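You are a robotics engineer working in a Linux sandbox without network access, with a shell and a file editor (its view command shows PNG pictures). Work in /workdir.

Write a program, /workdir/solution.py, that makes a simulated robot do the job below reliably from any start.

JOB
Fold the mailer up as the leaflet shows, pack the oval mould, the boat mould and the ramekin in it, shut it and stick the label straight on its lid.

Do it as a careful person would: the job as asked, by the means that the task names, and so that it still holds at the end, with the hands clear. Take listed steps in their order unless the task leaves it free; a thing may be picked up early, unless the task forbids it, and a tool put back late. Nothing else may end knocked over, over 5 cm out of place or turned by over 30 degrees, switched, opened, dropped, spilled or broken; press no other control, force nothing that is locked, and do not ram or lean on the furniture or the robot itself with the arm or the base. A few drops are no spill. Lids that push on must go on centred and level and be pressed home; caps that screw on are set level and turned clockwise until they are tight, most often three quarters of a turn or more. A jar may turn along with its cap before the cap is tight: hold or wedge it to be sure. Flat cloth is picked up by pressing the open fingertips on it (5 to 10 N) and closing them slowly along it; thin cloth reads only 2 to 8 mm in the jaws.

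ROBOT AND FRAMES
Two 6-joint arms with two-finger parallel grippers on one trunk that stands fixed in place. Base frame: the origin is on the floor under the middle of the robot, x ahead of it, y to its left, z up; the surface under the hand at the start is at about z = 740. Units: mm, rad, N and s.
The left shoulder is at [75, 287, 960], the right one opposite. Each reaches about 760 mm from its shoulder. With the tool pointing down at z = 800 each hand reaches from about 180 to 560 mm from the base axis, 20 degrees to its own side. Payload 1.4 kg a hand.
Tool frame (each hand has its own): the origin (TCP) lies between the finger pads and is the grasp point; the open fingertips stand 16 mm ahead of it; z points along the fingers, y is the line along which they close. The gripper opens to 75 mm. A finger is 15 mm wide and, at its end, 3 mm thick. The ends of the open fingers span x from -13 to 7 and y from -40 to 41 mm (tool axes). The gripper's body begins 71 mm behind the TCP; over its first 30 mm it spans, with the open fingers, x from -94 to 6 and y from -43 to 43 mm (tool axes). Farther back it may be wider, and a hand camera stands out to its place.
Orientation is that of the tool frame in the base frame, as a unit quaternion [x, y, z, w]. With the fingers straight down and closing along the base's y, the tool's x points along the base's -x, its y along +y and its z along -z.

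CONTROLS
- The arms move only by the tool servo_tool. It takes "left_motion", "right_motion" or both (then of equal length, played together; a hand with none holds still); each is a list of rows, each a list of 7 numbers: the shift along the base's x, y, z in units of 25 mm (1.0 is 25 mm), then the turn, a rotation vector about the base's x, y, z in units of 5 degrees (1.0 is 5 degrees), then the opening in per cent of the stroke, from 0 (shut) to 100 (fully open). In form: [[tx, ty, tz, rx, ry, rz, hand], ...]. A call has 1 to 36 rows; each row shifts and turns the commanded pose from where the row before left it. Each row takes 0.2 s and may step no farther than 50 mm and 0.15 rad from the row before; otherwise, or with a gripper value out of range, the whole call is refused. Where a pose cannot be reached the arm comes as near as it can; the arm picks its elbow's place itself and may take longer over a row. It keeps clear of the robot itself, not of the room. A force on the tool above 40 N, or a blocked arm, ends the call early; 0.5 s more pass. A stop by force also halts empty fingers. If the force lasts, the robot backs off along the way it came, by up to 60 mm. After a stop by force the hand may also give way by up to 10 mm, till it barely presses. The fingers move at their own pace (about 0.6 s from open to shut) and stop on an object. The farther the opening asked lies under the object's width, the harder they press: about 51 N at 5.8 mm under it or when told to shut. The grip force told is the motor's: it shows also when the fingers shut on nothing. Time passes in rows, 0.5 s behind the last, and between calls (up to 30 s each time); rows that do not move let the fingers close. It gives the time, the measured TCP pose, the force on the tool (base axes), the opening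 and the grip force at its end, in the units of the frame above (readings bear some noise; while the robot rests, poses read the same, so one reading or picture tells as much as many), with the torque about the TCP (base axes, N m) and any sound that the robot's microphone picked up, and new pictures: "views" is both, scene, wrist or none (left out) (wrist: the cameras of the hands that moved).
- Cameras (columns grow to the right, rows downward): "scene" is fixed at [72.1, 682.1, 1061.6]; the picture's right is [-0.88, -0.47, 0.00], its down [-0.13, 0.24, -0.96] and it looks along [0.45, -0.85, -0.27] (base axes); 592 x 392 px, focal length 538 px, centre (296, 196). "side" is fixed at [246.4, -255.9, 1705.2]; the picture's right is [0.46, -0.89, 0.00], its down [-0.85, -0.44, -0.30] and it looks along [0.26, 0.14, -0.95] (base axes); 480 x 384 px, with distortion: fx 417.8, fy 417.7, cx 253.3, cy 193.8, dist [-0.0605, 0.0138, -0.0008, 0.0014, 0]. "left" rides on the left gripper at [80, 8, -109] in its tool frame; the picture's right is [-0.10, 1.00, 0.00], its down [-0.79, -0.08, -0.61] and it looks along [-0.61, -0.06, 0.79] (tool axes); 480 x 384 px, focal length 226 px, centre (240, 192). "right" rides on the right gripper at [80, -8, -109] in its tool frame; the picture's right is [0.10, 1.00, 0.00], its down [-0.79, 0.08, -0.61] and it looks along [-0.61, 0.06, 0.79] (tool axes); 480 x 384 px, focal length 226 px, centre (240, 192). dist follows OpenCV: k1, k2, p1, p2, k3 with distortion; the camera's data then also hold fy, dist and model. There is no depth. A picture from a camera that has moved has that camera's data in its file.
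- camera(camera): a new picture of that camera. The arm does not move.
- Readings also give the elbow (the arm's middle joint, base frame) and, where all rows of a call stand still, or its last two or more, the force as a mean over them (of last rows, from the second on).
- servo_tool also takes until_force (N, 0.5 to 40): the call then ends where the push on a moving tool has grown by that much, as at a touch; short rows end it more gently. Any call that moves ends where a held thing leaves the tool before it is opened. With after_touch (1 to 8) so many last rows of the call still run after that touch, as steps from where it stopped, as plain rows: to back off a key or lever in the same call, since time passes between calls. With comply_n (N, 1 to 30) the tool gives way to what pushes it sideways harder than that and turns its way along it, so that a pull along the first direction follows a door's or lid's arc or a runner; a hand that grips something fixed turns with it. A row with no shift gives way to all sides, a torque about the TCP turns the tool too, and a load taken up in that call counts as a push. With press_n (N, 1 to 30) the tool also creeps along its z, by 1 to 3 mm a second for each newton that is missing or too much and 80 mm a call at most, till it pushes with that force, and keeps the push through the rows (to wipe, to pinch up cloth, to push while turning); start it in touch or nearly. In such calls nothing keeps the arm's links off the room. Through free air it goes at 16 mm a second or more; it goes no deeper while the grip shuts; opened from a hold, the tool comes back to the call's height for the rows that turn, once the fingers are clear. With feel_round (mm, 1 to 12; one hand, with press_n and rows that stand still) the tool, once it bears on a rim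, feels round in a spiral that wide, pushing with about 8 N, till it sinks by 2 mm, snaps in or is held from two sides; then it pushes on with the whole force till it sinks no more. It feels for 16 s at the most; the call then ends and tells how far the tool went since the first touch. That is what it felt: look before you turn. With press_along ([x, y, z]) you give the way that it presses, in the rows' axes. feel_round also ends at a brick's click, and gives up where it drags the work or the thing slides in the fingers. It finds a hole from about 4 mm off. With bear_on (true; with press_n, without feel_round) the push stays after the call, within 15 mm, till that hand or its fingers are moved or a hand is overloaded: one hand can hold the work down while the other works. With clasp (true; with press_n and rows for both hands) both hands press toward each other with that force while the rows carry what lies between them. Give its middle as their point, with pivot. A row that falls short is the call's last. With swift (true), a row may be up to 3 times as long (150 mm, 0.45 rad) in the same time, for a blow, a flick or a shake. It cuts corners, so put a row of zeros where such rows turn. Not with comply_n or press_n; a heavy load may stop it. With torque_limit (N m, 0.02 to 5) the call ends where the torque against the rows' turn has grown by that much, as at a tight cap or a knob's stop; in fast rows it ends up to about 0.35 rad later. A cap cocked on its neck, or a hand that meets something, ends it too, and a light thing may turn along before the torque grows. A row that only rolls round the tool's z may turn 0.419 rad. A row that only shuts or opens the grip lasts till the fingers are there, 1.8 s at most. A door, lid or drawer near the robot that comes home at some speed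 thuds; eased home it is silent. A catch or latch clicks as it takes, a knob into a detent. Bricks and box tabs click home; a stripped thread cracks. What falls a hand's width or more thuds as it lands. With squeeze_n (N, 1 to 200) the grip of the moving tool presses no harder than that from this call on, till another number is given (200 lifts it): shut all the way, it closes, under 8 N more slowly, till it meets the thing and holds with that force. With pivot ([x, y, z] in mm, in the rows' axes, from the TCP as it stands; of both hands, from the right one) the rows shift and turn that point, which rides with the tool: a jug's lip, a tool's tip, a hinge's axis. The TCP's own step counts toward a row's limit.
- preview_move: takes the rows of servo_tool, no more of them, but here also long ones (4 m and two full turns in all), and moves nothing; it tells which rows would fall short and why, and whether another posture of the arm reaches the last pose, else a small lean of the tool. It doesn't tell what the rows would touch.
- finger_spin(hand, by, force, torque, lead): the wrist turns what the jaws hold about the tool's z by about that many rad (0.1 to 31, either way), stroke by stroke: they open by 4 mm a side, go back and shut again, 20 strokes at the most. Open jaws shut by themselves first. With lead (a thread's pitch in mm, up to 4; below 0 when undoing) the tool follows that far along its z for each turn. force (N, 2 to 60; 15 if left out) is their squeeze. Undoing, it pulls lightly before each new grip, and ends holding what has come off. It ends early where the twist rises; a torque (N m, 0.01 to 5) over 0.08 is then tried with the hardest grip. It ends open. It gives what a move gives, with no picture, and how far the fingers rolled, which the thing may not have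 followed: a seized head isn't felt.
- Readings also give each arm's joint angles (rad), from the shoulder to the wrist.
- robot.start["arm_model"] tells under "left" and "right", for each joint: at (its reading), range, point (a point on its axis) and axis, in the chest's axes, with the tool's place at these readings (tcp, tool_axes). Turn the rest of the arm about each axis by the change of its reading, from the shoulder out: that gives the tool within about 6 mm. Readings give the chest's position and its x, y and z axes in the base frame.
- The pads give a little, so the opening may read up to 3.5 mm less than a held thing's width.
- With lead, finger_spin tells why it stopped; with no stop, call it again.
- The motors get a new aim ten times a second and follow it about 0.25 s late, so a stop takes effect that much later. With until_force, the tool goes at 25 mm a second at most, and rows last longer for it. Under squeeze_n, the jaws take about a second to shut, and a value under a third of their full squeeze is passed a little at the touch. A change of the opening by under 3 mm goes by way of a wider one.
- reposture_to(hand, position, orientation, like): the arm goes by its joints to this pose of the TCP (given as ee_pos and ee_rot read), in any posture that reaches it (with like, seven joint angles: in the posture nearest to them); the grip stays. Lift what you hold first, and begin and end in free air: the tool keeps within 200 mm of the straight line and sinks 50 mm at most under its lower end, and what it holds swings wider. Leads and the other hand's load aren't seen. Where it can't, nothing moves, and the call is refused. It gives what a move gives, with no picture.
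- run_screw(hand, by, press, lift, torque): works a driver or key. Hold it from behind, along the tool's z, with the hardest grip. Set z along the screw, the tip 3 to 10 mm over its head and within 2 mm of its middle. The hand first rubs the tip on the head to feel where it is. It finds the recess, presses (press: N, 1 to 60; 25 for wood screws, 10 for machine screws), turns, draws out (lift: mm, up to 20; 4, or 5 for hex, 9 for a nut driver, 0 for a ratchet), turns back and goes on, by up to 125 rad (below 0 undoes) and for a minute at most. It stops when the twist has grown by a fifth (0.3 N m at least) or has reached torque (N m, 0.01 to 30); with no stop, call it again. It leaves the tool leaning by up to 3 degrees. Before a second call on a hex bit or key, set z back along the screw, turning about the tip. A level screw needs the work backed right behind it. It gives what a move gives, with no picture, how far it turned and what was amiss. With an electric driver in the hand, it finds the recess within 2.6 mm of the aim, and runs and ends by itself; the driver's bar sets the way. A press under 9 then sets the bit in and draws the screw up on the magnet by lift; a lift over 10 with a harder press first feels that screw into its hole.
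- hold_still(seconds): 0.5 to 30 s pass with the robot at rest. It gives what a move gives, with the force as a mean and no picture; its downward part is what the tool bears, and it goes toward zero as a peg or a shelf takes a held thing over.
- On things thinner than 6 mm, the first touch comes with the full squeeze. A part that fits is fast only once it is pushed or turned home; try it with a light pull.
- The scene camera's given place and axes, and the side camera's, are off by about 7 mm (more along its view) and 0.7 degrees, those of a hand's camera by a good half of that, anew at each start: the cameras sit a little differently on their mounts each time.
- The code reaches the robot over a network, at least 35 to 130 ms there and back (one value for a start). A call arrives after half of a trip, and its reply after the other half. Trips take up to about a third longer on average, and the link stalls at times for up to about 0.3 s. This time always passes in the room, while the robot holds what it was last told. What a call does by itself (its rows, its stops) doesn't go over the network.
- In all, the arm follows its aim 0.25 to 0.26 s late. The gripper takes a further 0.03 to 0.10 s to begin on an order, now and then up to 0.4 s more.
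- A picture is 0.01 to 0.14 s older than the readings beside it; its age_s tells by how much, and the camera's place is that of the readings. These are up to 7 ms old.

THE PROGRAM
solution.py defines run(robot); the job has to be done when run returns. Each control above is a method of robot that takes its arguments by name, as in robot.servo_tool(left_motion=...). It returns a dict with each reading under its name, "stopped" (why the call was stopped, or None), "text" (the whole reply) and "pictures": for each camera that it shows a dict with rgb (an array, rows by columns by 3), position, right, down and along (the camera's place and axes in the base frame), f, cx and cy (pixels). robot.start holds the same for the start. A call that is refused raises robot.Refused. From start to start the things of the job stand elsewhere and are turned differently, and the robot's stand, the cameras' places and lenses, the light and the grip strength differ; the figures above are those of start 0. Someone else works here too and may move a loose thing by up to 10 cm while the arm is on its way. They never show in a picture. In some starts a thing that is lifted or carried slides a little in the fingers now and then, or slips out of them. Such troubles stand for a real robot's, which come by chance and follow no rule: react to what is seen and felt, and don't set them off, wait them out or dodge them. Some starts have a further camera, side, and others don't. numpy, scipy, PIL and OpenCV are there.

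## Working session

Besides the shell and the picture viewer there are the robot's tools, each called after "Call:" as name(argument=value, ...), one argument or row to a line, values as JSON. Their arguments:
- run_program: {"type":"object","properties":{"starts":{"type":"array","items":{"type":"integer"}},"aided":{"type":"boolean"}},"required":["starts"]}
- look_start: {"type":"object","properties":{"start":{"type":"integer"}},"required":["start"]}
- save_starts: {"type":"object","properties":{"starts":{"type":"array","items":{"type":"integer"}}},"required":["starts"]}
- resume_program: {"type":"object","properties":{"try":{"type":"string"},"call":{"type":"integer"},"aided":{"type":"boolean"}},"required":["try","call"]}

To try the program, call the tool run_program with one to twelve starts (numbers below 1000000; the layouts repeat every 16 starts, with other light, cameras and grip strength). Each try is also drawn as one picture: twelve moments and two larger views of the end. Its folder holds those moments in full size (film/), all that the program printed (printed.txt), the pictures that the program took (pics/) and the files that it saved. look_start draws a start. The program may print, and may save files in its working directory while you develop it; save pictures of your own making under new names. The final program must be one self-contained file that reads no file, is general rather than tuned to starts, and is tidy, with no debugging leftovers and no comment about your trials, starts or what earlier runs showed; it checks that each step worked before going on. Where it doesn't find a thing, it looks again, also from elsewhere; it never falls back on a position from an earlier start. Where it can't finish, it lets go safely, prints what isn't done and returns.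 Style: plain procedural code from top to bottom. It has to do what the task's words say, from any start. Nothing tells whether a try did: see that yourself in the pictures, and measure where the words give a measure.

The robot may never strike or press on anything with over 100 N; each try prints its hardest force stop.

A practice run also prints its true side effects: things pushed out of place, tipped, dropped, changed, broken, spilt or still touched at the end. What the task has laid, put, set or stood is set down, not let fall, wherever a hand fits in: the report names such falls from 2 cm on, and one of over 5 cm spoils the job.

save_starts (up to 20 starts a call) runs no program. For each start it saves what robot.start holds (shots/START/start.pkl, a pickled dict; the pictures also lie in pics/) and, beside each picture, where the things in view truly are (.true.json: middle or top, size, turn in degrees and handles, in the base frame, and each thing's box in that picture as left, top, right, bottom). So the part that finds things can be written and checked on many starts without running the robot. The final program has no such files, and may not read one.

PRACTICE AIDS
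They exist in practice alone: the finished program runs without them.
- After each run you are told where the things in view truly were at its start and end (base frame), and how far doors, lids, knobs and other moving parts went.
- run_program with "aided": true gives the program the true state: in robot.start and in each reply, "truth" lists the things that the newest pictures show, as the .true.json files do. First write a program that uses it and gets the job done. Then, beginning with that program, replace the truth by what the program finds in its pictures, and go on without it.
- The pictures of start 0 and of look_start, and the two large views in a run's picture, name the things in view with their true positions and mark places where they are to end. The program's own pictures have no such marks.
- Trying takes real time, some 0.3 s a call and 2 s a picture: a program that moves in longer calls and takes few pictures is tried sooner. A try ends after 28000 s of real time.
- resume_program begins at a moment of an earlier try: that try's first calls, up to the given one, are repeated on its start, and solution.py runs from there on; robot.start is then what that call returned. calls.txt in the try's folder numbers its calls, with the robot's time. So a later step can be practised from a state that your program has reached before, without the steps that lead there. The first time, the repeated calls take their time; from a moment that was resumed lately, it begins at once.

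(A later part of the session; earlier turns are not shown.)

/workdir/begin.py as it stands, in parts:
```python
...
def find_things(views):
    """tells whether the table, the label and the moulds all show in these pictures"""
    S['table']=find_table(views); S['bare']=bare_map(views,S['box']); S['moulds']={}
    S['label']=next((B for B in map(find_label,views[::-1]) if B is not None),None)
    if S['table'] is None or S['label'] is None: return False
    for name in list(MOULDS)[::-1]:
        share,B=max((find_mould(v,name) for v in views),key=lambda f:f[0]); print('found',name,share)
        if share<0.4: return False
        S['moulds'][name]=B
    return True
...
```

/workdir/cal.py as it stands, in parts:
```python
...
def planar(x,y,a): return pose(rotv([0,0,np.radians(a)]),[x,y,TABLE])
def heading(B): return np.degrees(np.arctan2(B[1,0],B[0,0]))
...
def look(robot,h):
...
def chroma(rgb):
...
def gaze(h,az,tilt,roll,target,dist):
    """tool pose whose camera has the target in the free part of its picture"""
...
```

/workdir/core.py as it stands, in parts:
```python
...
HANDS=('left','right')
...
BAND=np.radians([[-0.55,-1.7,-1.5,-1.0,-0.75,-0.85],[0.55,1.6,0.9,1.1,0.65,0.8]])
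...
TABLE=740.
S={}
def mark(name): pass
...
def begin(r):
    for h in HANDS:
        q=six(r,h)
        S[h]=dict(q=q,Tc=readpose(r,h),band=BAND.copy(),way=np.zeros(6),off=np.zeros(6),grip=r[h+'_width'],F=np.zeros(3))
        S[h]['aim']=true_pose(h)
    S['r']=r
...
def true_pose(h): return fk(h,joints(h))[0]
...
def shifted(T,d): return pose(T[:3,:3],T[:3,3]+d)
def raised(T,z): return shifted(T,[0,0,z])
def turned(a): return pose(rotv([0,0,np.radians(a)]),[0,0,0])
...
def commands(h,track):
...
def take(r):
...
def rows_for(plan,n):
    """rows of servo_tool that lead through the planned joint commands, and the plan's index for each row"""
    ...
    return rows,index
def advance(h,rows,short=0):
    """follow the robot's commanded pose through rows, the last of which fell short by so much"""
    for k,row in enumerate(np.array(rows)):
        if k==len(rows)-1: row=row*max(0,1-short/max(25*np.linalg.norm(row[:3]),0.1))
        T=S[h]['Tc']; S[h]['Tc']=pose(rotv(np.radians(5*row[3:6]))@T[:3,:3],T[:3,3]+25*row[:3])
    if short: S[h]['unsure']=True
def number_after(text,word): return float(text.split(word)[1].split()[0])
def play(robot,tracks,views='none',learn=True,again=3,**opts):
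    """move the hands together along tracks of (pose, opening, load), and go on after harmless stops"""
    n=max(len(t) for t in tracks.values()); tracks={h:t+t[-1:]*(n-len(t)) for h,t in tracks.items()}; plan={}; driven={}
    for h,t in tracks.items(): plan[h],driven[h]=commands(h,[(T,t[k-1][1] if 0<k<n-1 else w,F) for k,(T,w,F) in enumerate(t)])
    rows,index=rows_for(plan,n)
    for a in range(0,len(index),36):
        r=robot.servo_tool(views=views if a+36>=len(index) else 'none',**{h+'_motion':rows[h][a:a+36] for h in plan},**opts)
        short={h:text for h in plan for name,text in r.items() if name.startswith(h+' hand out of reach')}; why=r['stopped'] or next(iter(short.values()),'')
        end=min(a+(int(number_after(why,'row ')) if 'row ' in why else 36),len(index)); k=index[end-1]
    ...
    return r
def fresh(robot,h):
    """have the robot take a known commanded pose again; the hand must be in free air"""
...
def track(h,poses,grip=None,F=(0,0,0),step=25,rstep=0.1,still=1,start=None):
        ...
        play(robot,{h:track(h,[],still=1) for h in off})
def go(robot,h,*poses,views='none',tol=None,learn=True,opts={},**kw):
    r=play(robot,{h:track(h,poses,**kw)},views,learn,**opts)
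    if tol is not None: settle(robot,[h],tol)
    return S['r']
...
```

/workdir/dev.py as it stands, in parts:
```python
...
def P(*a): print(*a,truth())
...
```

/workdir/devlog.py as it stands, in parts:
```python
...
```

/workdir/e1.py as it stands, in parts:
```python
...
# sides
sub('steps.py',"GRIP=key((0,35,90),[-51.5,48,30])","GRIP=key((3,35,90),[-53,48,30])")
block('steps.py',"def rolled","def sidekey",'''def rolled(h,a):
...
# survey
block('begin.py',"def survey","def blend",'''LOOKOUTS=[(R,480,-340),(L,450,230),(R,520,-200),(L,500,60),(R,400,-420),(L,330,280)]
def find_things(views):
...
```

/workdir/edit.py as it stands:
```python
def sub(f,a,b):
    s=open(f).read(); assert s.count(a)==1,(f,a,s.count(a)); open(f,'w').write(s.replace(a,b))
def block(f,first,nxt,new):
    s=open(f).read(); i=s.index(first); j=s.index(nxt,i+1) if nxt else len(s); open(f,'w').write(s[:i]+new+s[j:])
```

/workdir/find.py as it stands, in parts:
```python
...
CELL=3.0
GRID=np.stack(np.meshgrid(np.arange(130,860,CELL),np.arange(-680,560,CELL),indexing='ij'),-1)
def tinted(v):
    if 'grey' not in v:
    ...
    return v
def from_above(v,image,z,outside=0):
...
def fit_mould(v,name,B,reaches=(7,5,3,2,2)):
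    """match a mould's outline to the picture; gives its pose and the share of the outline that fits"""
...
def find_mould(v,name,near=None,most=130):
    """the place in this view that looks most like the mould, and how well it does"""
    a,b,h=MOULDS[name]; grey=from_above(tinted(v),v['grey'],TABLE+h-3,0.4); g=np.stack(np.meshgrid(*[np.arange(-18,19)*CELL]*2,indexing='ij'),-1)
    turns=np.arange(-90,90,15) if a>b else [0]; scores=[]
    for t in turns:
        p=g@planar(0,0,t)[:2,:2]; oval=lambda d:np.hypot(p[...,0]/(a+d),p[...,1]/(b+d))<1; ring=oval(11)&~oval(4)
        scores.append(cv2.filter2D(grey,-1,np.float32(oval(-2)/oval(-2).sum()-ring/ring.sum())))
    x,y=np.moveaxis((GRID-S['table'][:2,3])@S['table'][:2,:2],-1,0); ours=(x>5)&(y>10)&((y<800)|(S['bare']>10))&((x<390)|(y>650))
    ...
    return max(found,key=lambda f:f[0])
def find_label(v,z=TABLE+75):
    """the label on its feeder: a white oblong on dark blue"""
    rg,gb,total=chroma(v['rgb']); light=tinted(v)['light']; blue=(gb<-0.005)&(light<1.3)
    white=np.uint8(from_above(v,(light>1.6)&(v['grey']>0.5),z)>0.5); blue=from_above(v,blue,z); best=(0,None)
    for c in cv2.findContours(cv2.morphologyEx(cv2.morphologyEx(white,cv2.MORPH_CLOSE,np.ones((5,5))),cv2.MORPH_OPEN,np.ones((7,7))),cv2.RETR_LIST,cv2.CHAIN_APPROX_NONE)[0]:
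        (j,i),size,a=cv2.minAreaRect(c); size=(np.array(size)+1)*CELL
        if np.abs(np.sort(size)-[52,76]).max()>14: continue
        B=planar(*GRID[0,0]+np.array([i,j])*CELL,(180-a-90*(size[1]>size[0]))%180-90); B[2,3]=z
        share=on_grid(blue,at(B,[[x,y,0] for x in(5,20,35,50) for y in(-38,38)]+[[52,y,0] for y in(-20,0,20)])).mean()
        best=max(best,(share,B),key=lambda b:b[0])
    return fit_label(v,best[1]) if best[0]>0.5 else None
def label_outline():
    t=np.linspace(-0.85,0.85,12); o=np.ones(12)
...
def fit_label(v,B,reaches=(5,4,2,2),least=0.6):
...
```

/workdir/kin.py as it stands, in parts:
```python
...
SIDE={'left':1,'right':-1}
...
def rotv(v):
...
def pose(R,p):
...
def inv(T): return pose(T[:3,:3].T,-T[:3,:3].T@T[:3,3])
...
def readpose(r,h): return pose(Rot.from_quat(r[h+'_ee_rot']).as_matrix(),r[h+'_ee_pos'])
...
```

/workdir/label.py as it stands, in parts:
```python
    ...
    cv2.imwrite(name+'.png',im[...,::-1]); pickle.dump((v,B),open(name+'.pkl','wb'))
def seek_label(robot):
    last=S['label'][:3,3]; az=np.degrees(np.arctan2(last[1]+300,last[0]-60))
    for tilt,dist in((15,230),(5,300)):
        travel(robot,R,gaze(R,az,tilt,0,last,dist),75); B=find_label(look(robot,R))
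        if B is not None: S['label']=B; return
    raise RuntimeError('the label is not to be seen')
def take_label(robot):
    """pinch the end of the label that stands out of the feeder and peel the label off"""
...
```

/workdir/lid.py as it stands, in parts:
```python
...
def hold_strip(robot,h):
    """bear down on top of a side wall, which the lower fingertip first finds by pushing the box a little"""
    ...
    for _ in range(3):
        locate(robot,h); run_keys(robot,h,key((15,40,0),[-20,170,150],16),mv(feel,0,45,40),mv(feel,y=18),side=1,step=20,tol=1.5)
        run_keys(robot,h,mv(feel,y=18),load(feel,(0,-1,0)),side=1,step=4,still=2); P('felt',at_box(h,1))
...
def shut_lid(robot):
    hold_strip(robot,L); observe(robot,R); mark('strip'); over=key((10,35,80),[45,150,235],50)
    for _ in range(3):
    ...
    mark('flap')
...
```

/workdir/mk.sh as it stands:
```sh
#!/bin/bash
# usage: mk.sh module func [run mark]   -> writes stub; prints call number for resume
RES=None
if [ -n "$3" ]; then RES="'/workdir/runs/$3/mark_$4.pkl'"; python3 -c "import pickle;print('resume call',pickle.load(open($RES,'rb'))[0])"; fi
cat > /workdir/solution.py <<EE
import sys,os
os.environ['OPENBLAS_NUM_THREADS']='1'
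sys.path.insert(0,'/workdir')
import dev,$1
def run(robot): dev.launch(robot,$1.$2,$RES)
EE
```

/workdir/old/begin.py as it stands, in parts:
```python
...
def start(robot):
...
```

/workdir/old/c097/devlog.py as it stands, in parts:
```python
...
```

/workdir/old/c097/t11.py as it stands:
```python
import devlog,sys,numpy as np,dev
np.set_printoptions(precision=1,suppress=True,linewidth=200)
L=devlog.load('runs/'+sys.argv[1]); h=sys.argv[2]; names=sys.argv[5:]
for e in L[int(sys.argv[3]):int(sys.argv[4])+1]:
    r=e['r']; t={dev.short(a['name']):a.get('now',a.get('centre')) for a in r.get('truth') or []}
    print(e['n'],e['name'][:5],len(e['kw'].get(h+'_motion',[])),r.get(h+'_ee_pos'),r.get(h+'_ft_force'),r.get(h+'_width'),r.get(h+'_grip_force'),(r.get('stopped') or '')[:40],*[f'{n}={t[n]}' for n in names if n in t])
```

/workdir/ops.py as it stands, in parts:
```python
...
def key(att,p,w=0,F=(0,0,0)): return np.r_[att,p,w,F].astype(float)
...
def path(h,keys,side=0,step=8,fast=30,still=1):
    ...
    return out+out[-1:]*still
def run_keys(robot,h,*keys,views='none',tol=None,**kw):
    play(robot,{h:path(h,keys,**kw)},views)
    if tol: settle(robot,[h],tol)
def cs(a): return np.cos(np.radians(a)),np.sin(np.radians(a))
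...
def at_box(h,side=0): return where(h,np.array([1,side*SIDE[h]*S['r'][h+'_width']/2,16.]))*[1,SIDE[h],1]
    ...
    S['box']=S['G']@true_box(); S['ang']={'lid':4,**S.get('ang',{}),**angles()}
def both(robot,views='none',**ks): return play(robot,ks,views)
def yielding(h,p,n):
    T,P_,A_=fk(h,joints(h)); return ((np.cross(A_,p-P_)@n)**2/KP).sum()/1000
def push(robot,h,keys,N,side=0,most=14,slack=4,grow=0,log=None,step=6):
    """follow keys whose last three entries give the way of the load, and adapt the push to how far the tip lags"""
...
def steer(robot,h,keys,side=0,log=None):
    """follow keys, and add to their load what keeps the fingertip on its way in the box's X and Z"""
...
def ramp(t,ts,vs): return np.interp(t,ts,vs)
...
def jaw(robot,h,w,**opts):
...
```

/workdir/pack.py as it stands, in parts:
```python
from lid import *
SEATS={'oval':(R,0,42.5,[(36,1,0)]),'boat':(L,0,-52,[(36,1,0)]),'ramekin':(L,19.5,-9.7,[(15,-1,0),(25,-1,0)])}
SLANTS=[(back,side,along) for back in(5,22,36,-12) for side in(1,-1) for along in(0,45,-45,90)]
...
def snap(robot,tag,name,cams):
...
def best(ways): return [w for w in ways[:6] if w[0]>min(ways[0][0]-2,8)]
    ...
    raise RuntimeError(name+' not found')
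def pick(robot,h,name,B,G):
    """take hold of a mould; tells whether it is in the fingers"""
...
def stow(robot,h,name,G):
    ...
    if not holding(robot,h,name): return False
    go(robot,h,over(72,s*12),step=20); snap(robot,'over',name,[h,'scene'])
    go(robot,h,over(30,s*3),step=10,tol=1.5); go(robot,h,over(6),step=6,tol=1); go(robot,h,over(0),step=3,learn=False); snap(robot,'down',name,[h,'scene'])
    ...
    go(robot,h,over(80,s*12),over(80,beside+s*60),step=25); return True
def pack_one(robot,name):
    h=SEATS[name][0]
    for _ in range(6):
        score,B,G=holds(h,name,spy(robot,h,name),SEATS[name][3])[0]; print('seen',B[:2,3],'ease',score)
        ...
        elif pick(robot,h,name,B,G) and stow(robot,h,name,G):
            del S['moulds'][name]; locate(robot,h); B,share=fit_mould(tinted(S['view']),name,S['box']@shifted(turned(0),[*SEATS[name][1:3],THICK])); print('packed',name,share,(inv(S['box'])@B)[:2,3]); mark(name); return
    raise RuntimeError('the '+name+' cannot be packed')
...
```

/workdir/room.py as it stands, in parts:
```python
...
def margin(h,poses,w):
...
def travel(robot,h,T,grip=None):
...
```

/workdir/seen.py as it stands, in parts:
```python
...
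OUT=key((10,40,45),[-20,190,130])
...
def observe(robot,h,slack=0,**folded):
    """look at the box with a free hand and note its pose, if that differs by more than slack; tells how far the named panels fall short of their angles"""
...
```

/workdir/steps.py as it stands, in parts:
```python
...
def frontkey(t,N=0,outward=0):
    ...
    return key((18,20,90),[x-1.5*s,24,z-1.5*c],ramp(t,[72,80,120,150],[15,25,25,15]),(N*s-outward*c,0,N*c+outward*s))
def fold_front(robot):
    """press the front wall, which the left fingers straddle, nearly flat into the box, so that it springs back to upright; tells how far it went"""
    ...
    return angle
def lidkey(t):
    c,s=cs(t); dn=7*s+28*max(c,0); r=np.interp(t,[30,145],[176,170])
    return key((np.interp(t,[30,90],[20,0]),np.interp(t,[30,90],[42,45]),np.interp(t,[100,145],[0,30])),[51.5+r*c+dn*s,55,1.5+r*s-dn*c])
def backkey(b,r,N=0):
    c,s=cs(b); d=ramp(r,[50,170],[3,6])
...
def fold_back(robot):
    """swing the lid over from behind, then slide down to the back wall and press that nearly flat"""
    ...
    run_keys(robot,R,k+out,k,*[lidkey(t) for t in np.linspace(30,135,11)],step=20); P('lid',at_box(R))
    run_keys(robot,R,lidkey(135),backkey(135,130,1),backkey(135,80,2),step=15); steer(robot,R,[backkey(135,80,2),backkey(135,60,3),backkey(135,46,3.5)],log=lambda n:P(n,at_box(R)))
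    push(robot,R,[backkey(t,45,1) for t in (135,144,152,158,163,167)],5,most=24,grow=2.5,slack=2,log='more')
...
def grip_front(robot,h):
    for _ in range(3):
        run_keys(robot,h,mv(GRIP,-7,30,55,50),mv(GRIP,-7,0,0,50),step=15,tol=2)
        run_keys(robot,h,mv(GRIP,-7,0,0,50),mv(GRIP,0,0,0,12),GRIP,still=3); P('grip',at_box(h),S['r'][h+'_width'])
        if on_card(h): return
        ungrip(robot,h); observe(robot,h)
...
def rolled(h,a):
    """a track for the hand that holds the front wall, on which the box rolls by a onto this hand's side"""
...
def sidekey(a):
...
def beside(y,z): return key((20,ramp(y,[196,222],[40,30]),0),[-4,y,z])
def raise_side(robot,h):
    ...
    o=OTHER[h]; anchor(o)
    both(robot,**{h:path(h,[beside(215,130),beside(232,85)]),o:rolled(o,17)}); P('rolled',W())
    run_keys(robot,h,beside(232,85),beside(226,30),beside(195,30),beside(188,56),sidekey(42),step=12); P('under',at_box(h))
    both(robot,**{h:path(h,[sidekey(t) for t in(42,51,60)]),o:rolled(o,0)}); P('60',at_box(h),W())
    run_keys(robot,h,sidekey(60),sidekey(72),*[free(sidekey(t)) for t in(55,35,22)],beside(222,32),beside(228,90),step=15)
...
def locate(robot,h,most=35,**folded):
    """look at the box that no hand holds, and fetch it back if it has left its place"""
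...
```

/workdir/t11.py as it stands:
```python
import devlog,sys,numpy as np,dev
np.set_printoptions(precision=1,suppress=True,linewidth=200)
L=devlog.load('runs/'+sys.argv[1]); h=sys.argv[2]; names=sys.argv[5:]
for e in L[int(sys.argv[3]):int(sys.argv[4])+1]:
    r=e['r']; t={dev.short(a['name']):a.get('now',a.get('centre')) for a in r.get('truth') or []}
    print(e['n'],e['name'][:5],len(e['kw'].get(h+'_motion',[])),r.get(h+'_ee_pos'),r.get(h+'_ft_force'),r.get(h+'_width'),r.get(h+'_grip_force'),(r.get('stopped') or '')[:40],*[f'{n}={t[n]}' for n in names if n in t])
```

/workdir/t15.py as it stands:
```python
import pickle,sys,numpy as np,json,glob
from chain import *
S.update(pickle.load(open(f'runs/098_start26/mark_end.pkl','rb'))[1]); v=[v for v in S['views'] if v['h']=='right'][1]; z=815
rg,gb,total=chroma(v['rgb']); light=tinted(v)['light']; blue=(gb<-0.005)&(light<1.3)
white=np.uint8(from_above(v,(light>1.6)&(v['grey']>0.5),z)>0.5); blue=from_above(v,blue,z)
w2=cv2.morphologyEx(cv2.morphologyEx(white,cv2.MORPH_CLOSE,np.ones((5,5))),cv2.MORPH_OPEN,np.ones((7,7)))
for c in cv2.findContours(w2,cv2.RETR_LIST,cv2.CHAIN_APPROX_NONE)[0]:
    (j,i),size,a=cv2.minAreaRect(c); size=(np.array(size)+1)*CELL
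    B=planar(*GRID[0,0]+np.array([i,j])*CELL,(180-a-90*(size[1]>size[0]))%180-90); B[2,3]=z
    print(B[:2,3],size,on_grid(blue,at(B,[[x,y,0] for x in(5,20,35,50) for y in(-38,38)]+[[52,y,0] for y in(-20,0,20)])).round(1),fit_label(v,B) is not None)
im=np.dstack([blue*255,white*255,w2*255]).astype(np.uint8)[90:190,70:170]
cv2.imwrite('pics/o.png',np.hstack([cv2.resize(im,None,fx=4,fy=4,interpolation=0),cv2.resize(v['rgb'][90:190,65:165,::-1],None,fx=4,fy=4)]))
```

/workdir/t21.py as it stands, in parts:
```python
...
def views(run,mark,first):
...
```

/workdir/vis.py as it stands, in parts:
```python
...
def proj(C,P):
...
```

View /tmp/m.png

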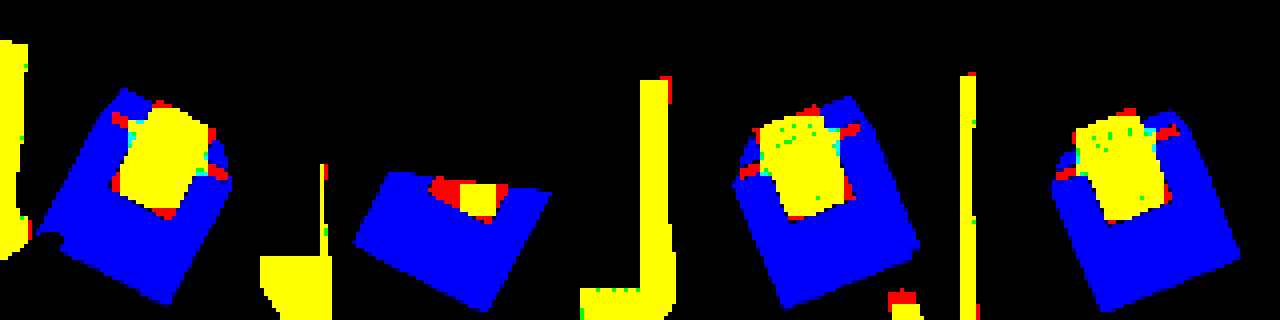

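```bash
cd /workdir && cat > e2.py <<'EOF'
from edit import sub,block
# silent restart of the commanded pose
block('core.py',"def advance","def number_after",'''def advance(T,rows,short=0):
    """the robot's commanded pose after rows, the last of which fell short by so much"""
    for k,row in enumerate(np.array(rows)):
        if k==len(rows)-1: row=row*max(0,1-short/max(25*np.linalg.norm(row[:3]),0.1))
        T=pose(rotv(np.radians(5*row[3:6]))@T[:3,:3],T[:3,3]+25*row[:3])
    return T
''')
block('core.py',"def play(","def fresh",'''def play(robot,tracks,learn=True,again=3):
    """move the hands together along tracks of (pose, opening, load), and go on after harmless stops"""
    n=max(len(t) for t in tracks.values()); tracks={h:t+t[-1:]*(n-len(t)) for h,t in tracks.items()}; plan={}; driven={}
    for h,t in tracks.items(): plan[h],driven[h]=commands(h,[(T,t[k-1][1] if 0<k<n-1 else w,F) for k,(T,w,F) in enumerate(t)])
    rows,index=rows_for(plan,n)
    for a in range(0,len(index),36):
        r=robot.servo_tool(views='none',**{h+'_motion':rows[h][a:a+36] for h in plan})
        short={h:text for h in plan for name,text in r.items() if name.startswith(h+' hand out of reach')}; why=r['stopped'] or next(iter(short.values()),'')
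        end=min(a+(int(number_after(why,'row ')) if 'row ' in why else 36),len(index)); k=index[end-1]
        for h in plan:
            S[h]['Tc']=advance(S[h]['Tc'],rows[h][a:end],number_after(short[h],'short by ') if h in short else 0)
            S[h].update(way=plan[h][k][2],qd=plan[h][k][3],aim=tracks[h][k][0],grip=tracks[h][k][1],F=tracks[h][k][2],unsure=h in short or S[h]['unsure'])
        anew={h:readpose(r,h) if r['stopped'] else advance(readpose(S['r'],h),rows.get(h,[])[a:end]) for h in HANDS}; take(r)
        gap=lambda h,T:np.linalg.norm(T[:3,3]-r[h+'_ee_pos'])
        gave_way=any(gap(h,S[h]['Tc'])>45>gap(h,anew[h])+20 for h in plan if not np.any(S[h]['F'][:3]))
        if r['stopped'] or gave_way:
            print('STOP',why[:90] or 'gave way'); bearing={h:[(S[h]['aim'],S[h]['grip'],S[h]['F'])] for h in HANDS if h not in plan and np.any(S[h]['F'][:3])}
            for h in HANDS:
                S[h].update(Tc=anew[h],unsure=not r['stopped'])
                if h not in bearing: S[h].update(way=np.zeros(6),aim=true_pose(h),F=np.zeros(3))
            harmless='left the tool' in why and not any(S[h].get('load') for h in plan)
            if again and harmless: return play(robot,{**bearing,**{h:t[k:]+t[-1:] for h,t in tracks.items()}},False,again-1)
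            if again and not r['stopped']: return play(robot,{**bearing,**{h:track(h,[t[k][0]],t[k][1])+t[k:] for h,t in tracks.items()}},False,again-1)
            if again and bearing: play(robot,bearing,again=0)
            return r
        if short:
            print('NOTE',*short,why)
            return play(robot,{h:t[k+1+3*(3-again):]+t[-1:] for h,t in tracks.items()},False,again-1) if again else r
    for h in plan:
        s=S[h]
        if learn and not np.any(s['F'][:3]):
            short=np.clip(s['qd']-s['q'],-0.01,0.01)
            for j in np.flatnonzero(driven[h]): s['band'][int(s['way'][j]>0),j]+=0.6*short[j]
            s['band']=np.clip(s['band'],BAND-0.03,BAND+0.03)
    return r
''')
sub('core.py',"grip=r[h+'_width'],F=np.zeros(3))","grip=r[h+'_width'],F=np.zeros(3),unsure=False)")
sub('core.py',"def go(robot,h,*poses,views='none',tol=None,learn=True,opts={},**kw):\n    r=play(robot,{h:track(h,poses,**kw)},views,learn,**opts)","def go(robot,h,*poses,tol=None,learn=True,**kw):\n    play(robot,{h:track(h,poses,**kw)},learn)")
sub('ops.py',"def run_keys(robot,h,*keys,views='none',tol=None,**kw):\n    play(robot,{h:path(h,keys,**kw)},views)","def run_keys(robot,h,*keys,tol=None,**kw):\n    play(robot,{h:path(h,keys,**kw)})")
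sub('ops.py',"def both(robot,views='none',**ks): return play(robot,ks,views)\n","")
sub('steps.py',"both(robot,**{h:path(h,[beside(215,130),beside(232,85)]),o:rolled(o,17)})","play(robot,{h:path(h,[beside(215,130),beside(232,85)]),o:rolled(o,17)})")
sub('steps.py',"both(robot,**{h:path(h,[sidekey(t) for t in(42,51,60)]),o:rolled(o,0)})","play(robot,{h:path(h,[sidekey(t) for t in(42,51,60)]),o:rolled(o,0)})")
# walls
block('steps.py',"def fold_front","def lidkey",'''def overbend(robot,h,keyat,side,hinge,angle,N,inward):
    """press a wall nearly flat into the box, so that it springs back to upright, the fingertip keeping near its top; tells how far it went"""
    r,stuck=47,0
    for _ in range(24):
        k=keyat(angle+8,N,np.clip(0.4*(47-r),-0.2*N,0.3*N)-inward*N); play(robot,{h:path(h,[k],side,still=2)})
        x,_,z=at_box(h,side)-0.3*k[7:]-[hinge,0,1.5]; before,angle,r=angle,np.degrees(np.arctan2(z,x*np.sign(hinge)))%360+2,np.hypot(x,z)
        P('more',round(angle),'r',round(r),'N',round(N,1),S['r'][h+'_ft_force'])
        if angle<before+3: stuck+=N>=24; N=min(N+3,24)
        if not 30<r<64: return 0
        if not 90<angle<157 or stuck>2: break
    return angle
def fold_front(robot):
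    """fold the front wall, which the left fingers straddle"""
    N=push(robot,L,[frontkey(t,1) for t in(72,72,95,115)],3,side=-1,most=4.5); angle=overbend(robot,L,frontkey,-1,-51.5,112,N,0)
    run_keys(robot,L,*[frontkey(t) for t in(max(angle-8,110),110,90,70)],key((18,20,90),[-80,24,80],25),key((18,25,60),[-60,110,120]),side=-1,step=15); P('off')
    return angle
''')
block('steps.py',"def backkey","HOLD=",'''def backkey(b,N=0,outward=0,r=47):
    c,s=cs(b); d=ramp(r,[50,170],[3,6])
    return key((0,ramp(r,[47,170],[15,45]),ramp(r,[47,170],[45,23])),[51.5+r*c+d*s,ramp(r,[47,170],[35,55]),1.5+r*s-d*c],0,(outward*c-N*s,0,outward*s+N*c))
''')
block('steps.py',"    run_keys(robot,R,lidkey(135),backkey(135,130,1)","GRIP=",'''    run_keys(robot,R,lidkey(135),backkey(135,1,0,130),backkey(135,2,-0.5,80),step=15)
    steer(robot,R,[backkey(135,2,-0.5,80),backkey(135,2.5,-1,62),backkey(135,3,-1,50)],log=lambda n:P(n,at_box(R)))
    angle=overbend(robot,R,backkey,0,51.5,134,6,0.12)
    run_keys(robot,R,backkey(max(angle-4,140)),*[backkey(135,r=r) for r in(47,80,130)],*[lidkey(t) for t in np.linspace(135,80,6)],step=20); P('back')
    run_keys(robot,R,lidkey(80),lidkey(80)+out*2,key((0,45,0),[100,175,120]),step=25); P('off')
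    return angle
''')
sub('steps.py',"""    for _ in range(3):
        fold_back(robot)
        if observe(robot,R,back=87,bearL=-35,bearR=-35)<14: mark('back'); return
""","""    for most in(5,5,8,12):
        fold_back(robot)
        if observe(robot,R,back=87,bearL=-35,bearR=-35)<most: mark('back'); return
""")
# label
block('find.py',"def find_label","def label_outline",'''def find_label(v,z=TABLE+75):
    """the label on its feeder: a white oblong on dark blue"""
    light=tinted(v)['light']; white=from_above(v,(light>1.6)&(v['grey']>0.5),z); blue=from_above(v,(chroma(v['rgb'])[1]<-0.005)&(light<1.3),z); best=(1.3,None)
    for a in range(-80,81,4):
        x,y=np.moveaxis(PATCH@planar(0,0,a)[:2,:2],-1,0); y=np.abs(y)
        score=mean_over(white,(np.abs(x)<37)&(y<25))+mean_over(blue,(x>-5)&(x<54)&(y<41)&((x>40)|(y>28)))
        i=np.unravel_index(score.argmax(),score.shape); best=max(best,(score[i],raised(planar(*GRID[i],a),z-TABLE)),key=lambda b:b[0])
    return None if best[1] is None else fit_label(v,best[1],(6,5,4,2,2))
''')
sub('find.py',"def tinted","PATCH=np.stack(np.meshgrid(*[np.arange(-22,23)*CELL]*2,indexing='ij'),-1)\ndef mean_over(image,shape): return cv2.filter2D(image,-1,np.float32(shape/shape.sum()))\ndef tinted")
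sub('find.py',"; g=np.stack(np.meshgrid(*[np.arange(-18,19)*CELL]*2,indexing='ij'),-1)\n","\n")
sub('find.py',"""        p=g@planar(0,0,t)[:2,:2]; oval=lambda d:np.hypot(p[...,0]/(a+d),p[...,1]/(b+d))<1; ring=oval(11)&~oval(4)
        scores.append(cv2.filter2D(grey,-1,np.float32(oval(-2)/oval(-2).sum()-ring/ring.sum())))""","""        p=PATCH@planar(0,0,t)[:2,:2]; oval=lambda d:np.hypot(p[...,0]/(a+d),p[...,1]/(b+d))<1
        scores.append(mean_over(grey,oval(-2))-mean_over(grey,oval(11)&~oval(4)))""")
block('pack.py',"def spy","def pick",'''def lookouts(h,p,dist):
    """two poses from which a hand sees a point well and has room"""
    az=np.degrees(np.arctan2(p[1]-300*SIDE[h],p[0]-60)); poses=[gaze(h,az+da,tilt,0,p,dist) for tilt in(5,20,-8,35) for da in(0,-30,30)]
    return sorted(poses,key=lambda T:-min(margin(h,[T],75),25))[:2]
def spy(robot,h,name):
    """look for a mould from above where it was last seen, then from farther off"""
    last=S['moulds'][name][:3,3]; S['wanted']=None
    for dist,most in((260,130),(340,300)):
        for T in lookouts(h,last,dist):
            travel(robot,h,T,75); share,B=find_mould(look(robot,h),name,last,most); print('spy',share)
            if share>0.5: S['moulds'][name]=B; S['wanted']=name; return B
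    raise RuntimeError('the '+name+' is not to be seen')
''')
block('label.py',"def seek_label","def take_label",'''def seek_label(robot):
    for dist in(230,290):
        for T in lookouts(R,S['label'][:3,3],dist):
            travel(robot,R,T,75); B=find_label(look(robot,R))
            if B is not None: S['label']=B; return
    raise RuntimeError('the label is not to be seen')
''')
# packing
sub('pack.py',"'ramekin':(L,19.5,-9.7,","'ramekin':(L,19.5,-12,")
block('pack.py',"    go(robot,h,over(72,s*12),step=20); snap","def pack_one",'''    go(robot,h,over(72,s*12),step=20); snap(robot,'over',name,[h,'scene']); tin=name!='ramekin'
    go(robot,h,over(32,s*3*tin),step=10,tol=1.5); go(robot,h,over(6),step=6,tol=1); go(robot,h,over(0),step=3,learn=False); snap(robot,'down',name,[h,'scene'])
    jaw(robot,h,16 if tin else 11); S[h]['load']=[]; aside=-s*17*tin
    go(robot,h,over(0,aside),over(6,aside/2),over(20,aside/2),over(80),step=5,learn=False); snap(robot,'off',name,[h,'side'])
    go(robot,h,over(80,s*12),over(80,beside+s*60),step=25); return True
def gather(robot,h):
    """draw the two tins from the side walls toward the ramekin, to leave room for the lid's wings"""
    for start,end in((49,22),(-58,-43)):
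        spot=lambda y,z:key((34,8,0),[-3,y*SIDE[h],z])
        run_keys(robot,h,spot(start,95),spot(start,35),step=15,tol=2); run_keys(robot,h,spot(start,35),spot(start,12),step=8,tol=2)
        run_keys(robot,h,spot(start,12),spot(end,12),step=5,tol=2); P('gathered',at_box(h)); run_keys(robot,h,spot(end,12),spot((start+2*end)/3,20),spot((start+2*end)/3,95),step=12)
    for name in SEATS: snap(robot,'end',name,[h])
''')
sub('pack.py',"; B,share=fit_mould(tinted(S['view']),name,S['box']@shifted(turned(0),[*SEATS[name][1:3],THICK])); print('packed',name,share,(inv(S['box'])@B)[:2,3]); mark(name); return","; mark(name); return")
sub('pack.py',"        pack_one(robot,name)\n","        pack_one(robot,name)\n    gather(robot,L); run_keys(robot,L,OUT)\n")
sub('lid.py',"""        locate(robot,h); run_keys(robot,h,key((15,40,0)""","""        observe(robot,h); run_keys(robot,h,key((15,40,0)""")
sub('lid.py',"    hold_strip(robot,L); observe(robot,R); mark('strip')","    hold_strip(robot,L); observe(robot,R); mark('strip')")
EOF
python3 e2.py && cat > t22.py <<'EOF'
from t21 import *
import time
for run in sorted(glob.glob('runs/099_*'))+['runs/098_start22','runs/098_start25','runs/097_start0']:
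    run=run[5:]; V=views(run,'cal',0); lab=S['label']; out=''; t0=time.time()
    for v in V[:14]+[v for v in V[14:] if v['h']=='right' and np.linalg.norm(proj(v['C'],lab[:3,3])-[240,110])<70]:
        B=find_label(v); u=proj(v['C'],lab[:3,3]); vis=40<u[0]<440 and 30<u[1]<200
        if B is not None: d=inv(lab)@B; out+=f" {v['n']}:{d[0,3]:.0f},{d[1,3]:.0f},{heading(d):.0f}"
        elif vis: out+=f" {v['n']}:-"
    print(run,round(time.time()-t0),out)
EOF
python3 t22.py; python3 dry.py 0 8 15 9f 2>&1 | cut -c1-900
```

```text
099_start16 12  10:-1,2,-0 16:-7,30,30 37:-1,-1,-0 652:2,-1,-0 656:-0,1,-0 670:-
099_start19 11  5:3,1,0 10:1,-0,0 16:-4,19,29 37:-1,-1,-0
099_start21 13  3:-4,-1,-1 10:0,1,-1 13:-6,-1,-1 16:- 37:1,-1,-0 634:0,-2,-0
099_start24 13  5:- 10:0,-1,-0 37:-1,-1,-0
099_start27 12  3:4,-3,-1 10:0,1,-0 16:-2,15,-2 37:-0,-1,-0
099_start28 15  3:-0,1,-0 10:0,1,-0 16:-6,21,34 37:-1,-1,-0 701:1,-1,-0 705:-0,1,-0 719:-
099_start29 16  3:0,-3,0 5:- 10:1,-1,0 16:-1,5,15 37:-0,-1,0 703:1,-1,0 706:2,-3,0
099_start30 12  5:0,-5,2 8:2,-1,1 10:2,-5,1 16:-1,8,3 37:1,-7,2 41:1,3,0
098_start22 14  3:-3,3,-0 10:0,-0,-0 16:-4,31,8 42:-3,15,1
098_start25 13  10:1,2,-0 13:-7,5,-0 16:-
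097_start0 17  10:0,-0,-0 16:- 595:2,-2,-0 599:-0,-1,-0 609:-
== 0 264 0 31 park:l table -2; sweep_ear:arms -10; roll_side:arms -4; tuck:arms -2; stow:r table 2; stow:l table 1; take_label:r feeder -2
== 8 200 -39 31 park:l table -2; fold_back:r leaflet -9; sweep_ear:r feeder 4; sweep_ear:arms -10; roll_side:arms -4; tuck:arms -2; raise_side:r feeder 3; roll_side:r feeder 1; park:r table -2; stow:r table 2; stow:l table 1; take_label:r feeder -2
== 15 198 39 35 park:l table -2; fold_back:r leaflet -7; sweep_ear:arms -10; roll_side:arms -4; tuck:arms -2; raise_side:r feeder 3; roll_side:r feeder -2; stow:r table 2; stow:l table 1; take_label:r feeder -2
== 9f 354 -45 36 park:l table -2; sweep_ear:arms -10; roll_side:arms -4; tuck:arms -2; stow:r table 2; stow:l table 1; take_label:r feeder -2
```

```bash
cd /workdir && sed -i 's/best=(1.3,None)/best=(1.55,None)/' find.py && python3 - <<'EOF'
from edit import sub
sub('begin.py',"map(find_label,views[::-1])","map(find_label,sorted(views,key=lambda v:v['C'][1,3]))")
open('x1.py','w').write('''from chain import *
def tb(robot):
    for h in HANDS: S[h]['unsure']=False
    k=lidkey(20); out=np.r_[0,0,0,0,32,12,0,0,0,0]
    run_keys(robot,R,key((8,35,0),[30,150,90]),key((20,42,0),[170,165,130]),k+out*2,k+out,step=25); P('by',at_box(R))
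    tr=path(R,[k+out,k,*[lidkey(t) for t in np.linspace(30,135,11)]],step=20)
    for i in range(0,14,1):
        play(robot,{R:tr[i:i+1]}); robot.camera(camera='right'); robot.camera(camera='side') if 'side' in robot.start['pictures'] else None
        P(' tr',at(inv(S['box'])@tr[i][0],TIP)*[1,-1,1],at_box(R),A('back','lid','flap','Rwing'))
''')
EOF
./mk.sh x1 tb 099_start19 front
```

```text
resume call 202
```

Call:
resume_program(
  try="099_start19",
  call=202,
  aided=true,
)

```text
start 19: the program ran to its end; ended at 359 s after 29 calls; force stops 0; side effects: sb box is still touched; picture: runs/100_start19/film.png
truly, at the start (base frame, mm): mailer middle [403.0, -59.0, 741.0], turned -123.0 degrees; oval mould middle [344.0, -502.0, 749.0], turned 21.0 degrees; mailer inside top [406.0, -61.0, 743.0], turned -123.0 degrees; boat mould middle [375.0, 155.0, 748.0], turned -144.0 degrees; ramekin middle [597.0, 59.0, 751.0], turned 32.0 degrees; label middle [503.0, -471.0, 815.0], turned -82.0 degrees; plain silver cup middle [318.0, 400.0, 753.0], turned -154.0 degrees; plain silver cup middle [318.0, 325.0, 753.0], turned -141.0 degrees; plain silver cup middle [318.0, 475.0, 753.0], turned -167.0 degrees; fluted gold cup middle [394.0, 400.0, 753.0], turned -154.0 degrees; fluted gold cup middle [394.0, 325.0, 753.0], turned -141.0 degrees; fluted gold cup middle [394.0, 475.0, 753.0], turned -167.0 degrees; plain silver cup middle [318.0, 250.0, 753.0], turned -128.0 degrees; mailer right inner wall middle [304.0, -210.0, 741.0], turned to -0.0 degrees (shut 90.0, open 0.0); mailer right wall top middle [321.0, -184.0, 741.0], turned to -0.0 degrees (shut 90.0, open 0.0); fluted gold cup middle [394.0, 250.0, 753.0], turned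 -128.0 degrees
truly, at the end (base frame, mm): mailer middle [432.0, 53.0, 741.0], turned -48.0 degrees; oval mould middle [344.0, -502.0, 749.0], turned 21.0 degrees; mailer inside top [435.0, 56.0, 743.0], turned -48.0 degrees; boat mould middle [667.0, 208.0, 748.0], turned -134.0 degrees; ramekin middle [527.0, 281.0, 751.0], turned -42.0 degrees; label middle [503.0, -471.0, 815.0], turned -82.0 degrees; mailer left outer wall middle [353.0, 140.0, 742.0], turned to 0.7 degrees (shut 90.0, open 0.0); mailer left wall top middle [331.0, 164.0, 742.0], turned to 0.1 degrees (shut 90.0, open 0.0); mailer left back ear middle [416.0, 184.0, 753.0], turned to 1.1 degrees (shut 90.0, open 0.0); mailer left front ear middle [301.0, 79.0, 745.0], turned to 0.0 degrees (shut 90.0, open 0.0); mailer back wall middle [490.0, 106.0, 753.0], turned to 24.0 degrees (shut 90.0, open 0.0); mailer left inner wall middle [310.0, 187.0, 743.0], turned to -0.1 degrees (shut 90.0, open 0.0); mailer front wall middle [373.0, -1.0, 745.0], turned to 7.0 degrees (shut 90.0, open 0.0); fluted gold cup middle [394.0, 250.0, 753.0], turned -128.0 degrees; mailer left lid wing middle [477.0, 227.0, 786.0], turned to 1.1 degrees (shut 90.0, open 0.0); plain silver cup middle [327.0, 263.0, 753.0], turned -115.0 degrees
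truly, parts that move: mailer right inner wall turns from 90 (shut) to 0 (open) degrees: -0 at the start, -0 to -0 on the way, -0 at the end; mailer right wall top turns from 90 (shut) to 0 (open) degrees: -0 at the start, -0 to 0.5 on the way, 0.3 at the end; mailer right outer wall turns from 90 (shut) to 0 (open) degrees: -0 at the start, -0 to 1 on the way, 0.8 at the end; mailer left front ear turns from 90 (shut) to 0 (open) degrees: -0 at the start, -0 to 0.1 on the way, 0 at the end; mailer right front ear turns from 90 (shut) to 0 (open) degrees: -0 at the start, -0.7 to 0.1 on the way, -0.3 at the end; mailer right back ear turns from 90 (shut) to 0 (open) degrees: 0 at the start, 0 to 0.1 on the way, 0.1 at the end; mailer front wall turns from 90 (shut) to 0 (open) degrees: 0 at the start, 0 to 32.1 on the way, 7 at the end; mailer right lid wing turns from 90 (shut) to 0 (open) degrees: 0 at the start, 0 to 0.8 on the way, 0.8 at the end
```

```bash
cd /workdir; ls runs/099_start19/film runs/099_start19/*.pkl | head -40; python3 t11.py 099_start19 right 202 206 back lid flap Rwing mailer | cut -c1-170; python3 t11.py 099_start19 right 221 224 back lid flap Rwing mailer | cut -c1-170; for d in runs/099_start{16,21,24,28,29}; do grep -h -m2 ' by \| lid \[' $d/out.txt | cut -c1-80; done
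```

```text
runs/099_start19/log.pkl
runs/099_start19/mark__prefold.pkl
runs/099_start19/mark__prepare.pkl
runs/099_start19/mark_cal.pkl
runs/099_start19/mark_clear.pkl
runs/099_start19/mark_end.pkl
runs/099_start19/mark_front.pkl
runs/099_start19/mark_pre.pkl
runs/099_start19/mark_straight.pkl
runs/099_start19/obs175.pkl
runs/099_start19/obs198.pkl
runs/099_start19/obs220.pkl
runs/099_start19/obs239.pkl
runs/099_start19/obs258.pkl

runs/099_start19/film:
00_0s.png
01_25s.png
02_52s.png
03_85s.png
04_112s.png
05_133s.png
06_169s.png
07_201s.png
08_256s.png
09_318s.png
10_375s.png
11_463s.png
202 servo 7 [430.7, -135.0, 829.6] [1.0, 0.1, -4.1] 0.0 43.3 
203 servo 17 [624.0, -130.5, 814.6] [-4.5, -1.0, 2.0] 0.0 43.2  lid=0.3 flap=-0.0 Rwing=0.1
204 servo 26 [335.5, -101.9, 882.4] [6.7, -0.1, -1.4] 0.0 43.3 
205 servo 9 [391.7, -81.7, 814.4] [-6.0, -2.6, 0.0] 0.0 43.3  back=23.0
206 servo 5 [402.2, -78.3, 798.8] [-6.4, -3.5, 0.5] 0.0 43.9  back=23.0
221 servo 5 [388.6, -245.1, 883.9] [-4.9, 1.7, -0.3] 0.0 43.4 
222 servo 22 [624.5, -131.6, 812.1] [0.8, 0.2, 2.1] 0.0 43.2  lid=-0.5 flap=-0.0 Rwing=0.1
223 servo 26 [338.8, -106.8, 882.0] [7.3, -0.6, -1.3] 0.0 43.5 
224 servo 9 [395.5, -84.9, 814.1] [-6.5, -2.7, 0.4] 0.0 43.1  back=24.1
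176 by [226.3  86.6  54.1]  @[389.0, -8.0, 742.0] -1 t0
177 lid [-64.5  56.6 127.8] Ltop=2 back=23 front=85 @[389.0, -8.0, 742.0] -1 t0
166 by [228.   84.8  51.7]  @[396.0, -37.0, 742.0] 2 t0
167 lid [-62.   55.9 127.5] Ltop=2 lid=7 @[396.0, -37.0, 742.0] 2 t0
132 by [219.4  89.6  44.5] Louter=-0 @[359.0, -37.0, 742.0] 1 t0
133 lid [-63.9  58.  122.9] Ltop=2 lid=7 @[359.0, -38.0, 742.0] 1 t0
211 by [224.2  84.9  50.5]  @[397.0, -16.0, 742.0] -2 t0
212 lid [-59.7  55.9 127.3] Ltop=2 lid=8 @[397.0, -16.0, 742.0] -2 t0
149 by [227.3  84.7  51.1]  @[392.0, 15.0, 742.0] -2 t0
150 lid [-59.8  54.2 128. ] Ltop=2 lid=7 @[392.0, 15.0, 742.0] -2 t0
```

```bash
cd /workdir && ls && wc -l *.py | tail -80 && cat mk.sh chain.py
```

```text
__pycache__
begin.py
cal.py
chain.py
core.py
d1.txt
d2.txt
dev.py
devlog.py
dry.py
e1.py
e2.py
edit.py
find.py
kin.py
label.py
lid.py
mk.sh
mkstub.sh
mont.py
o.sh
old
ops.py
pack.py
pics
pre.py
rd.sh
replay.py
room.py
runs
seen.py
shots
solution.py
start0
steps.py
sum.sh
t1.py
t10.py
t11.py
t12.py
t13.py
t14.py
t15.py
t16.py
t17.py
t18.py
t19.py
t2.py
t20.py
t21.py
t22.py
t3.py
t4.py
t5.py
t6.py
t7.py
t8.py
t9.py
vis.py
viz.py
x1.py
    70 begin.py
   160 cal.py
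    10 chain.py
   140 core.py
    38 dev.py
    19 devlog.py
    44 dry.py
   136 e1.py
   141 e2.py
     4 edit.py
    94 find.py
    38 kin.py
    50 label.py
   112 lid.py
    17 mont.py
    79 ops.py
   114 pack.py
    35 pre.py
    22 replay.py
    58 room.py
    59 seen.py
     5 solution.py
   181 steps.py
    11 t1.py
    19 t10.py
     6 t11.py
    12 t12.py
     7 t13.py
    10 t14.py
    12 t15.py
    14 t16.py
    23 t17.py
    22 t18.py
    17 t19.py
    15 t2.py
    12 t20.py
    21 t21.py
     9 t22.py
    27 t3.py
     6 t4.py
    17 t5.py
     9 t6.py
    16 t7.py
    13 t8.py
    17 t9.py
   100 vis.py
    97 viz.py
     9 x1.py
  2147 total
#!/bin/bash
# usage: mk.sh module func [run mark]   -> writes stub; prints call number for resume
RES=None
if [ -n "$3" ]; then RES="'/workdir/runs/$3/mark_$4.pkl'"; python3 -c "import pickle;print('resume call',pickle.load(open($RES,'rb'))[0])"; fi
cat > /workdir/solution.py <<EE
import sys,os
os.environ['OPENBLAS_NUM_THREADS']='1'
sys.path.insert(0,'/workdir')
import dev,$1
def run(robot): dev.launch(robot,$1.$2,$RES)
EE
from label import *
STEPS=[prepare,prefold,fold_walls,fold_ears,fold_sides,pack_moulds,fold_wings,shut_lid,stick_label]
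def whole(robot,first=0):
    if first: fresh(robot,L); fresh(robot,R)
    for step in STEPS[first:]: step(robot); mark('_'+step.__name__)
    for h in HANDS: travel(robot,h,rest(h))
    robot.camera(camera='scene'); print('DONE')
for k,step in enumerate(STEPS): globals()['from_'+step.__name__]=lambda robot,k=k:whole(robot,k)
def t(robot):
    S['ang']={**{n+t:90 for t in 'LR' for n in('outer','top','inner','fear','bear')},'front':89,'back':90}; whole(robot,5)
```

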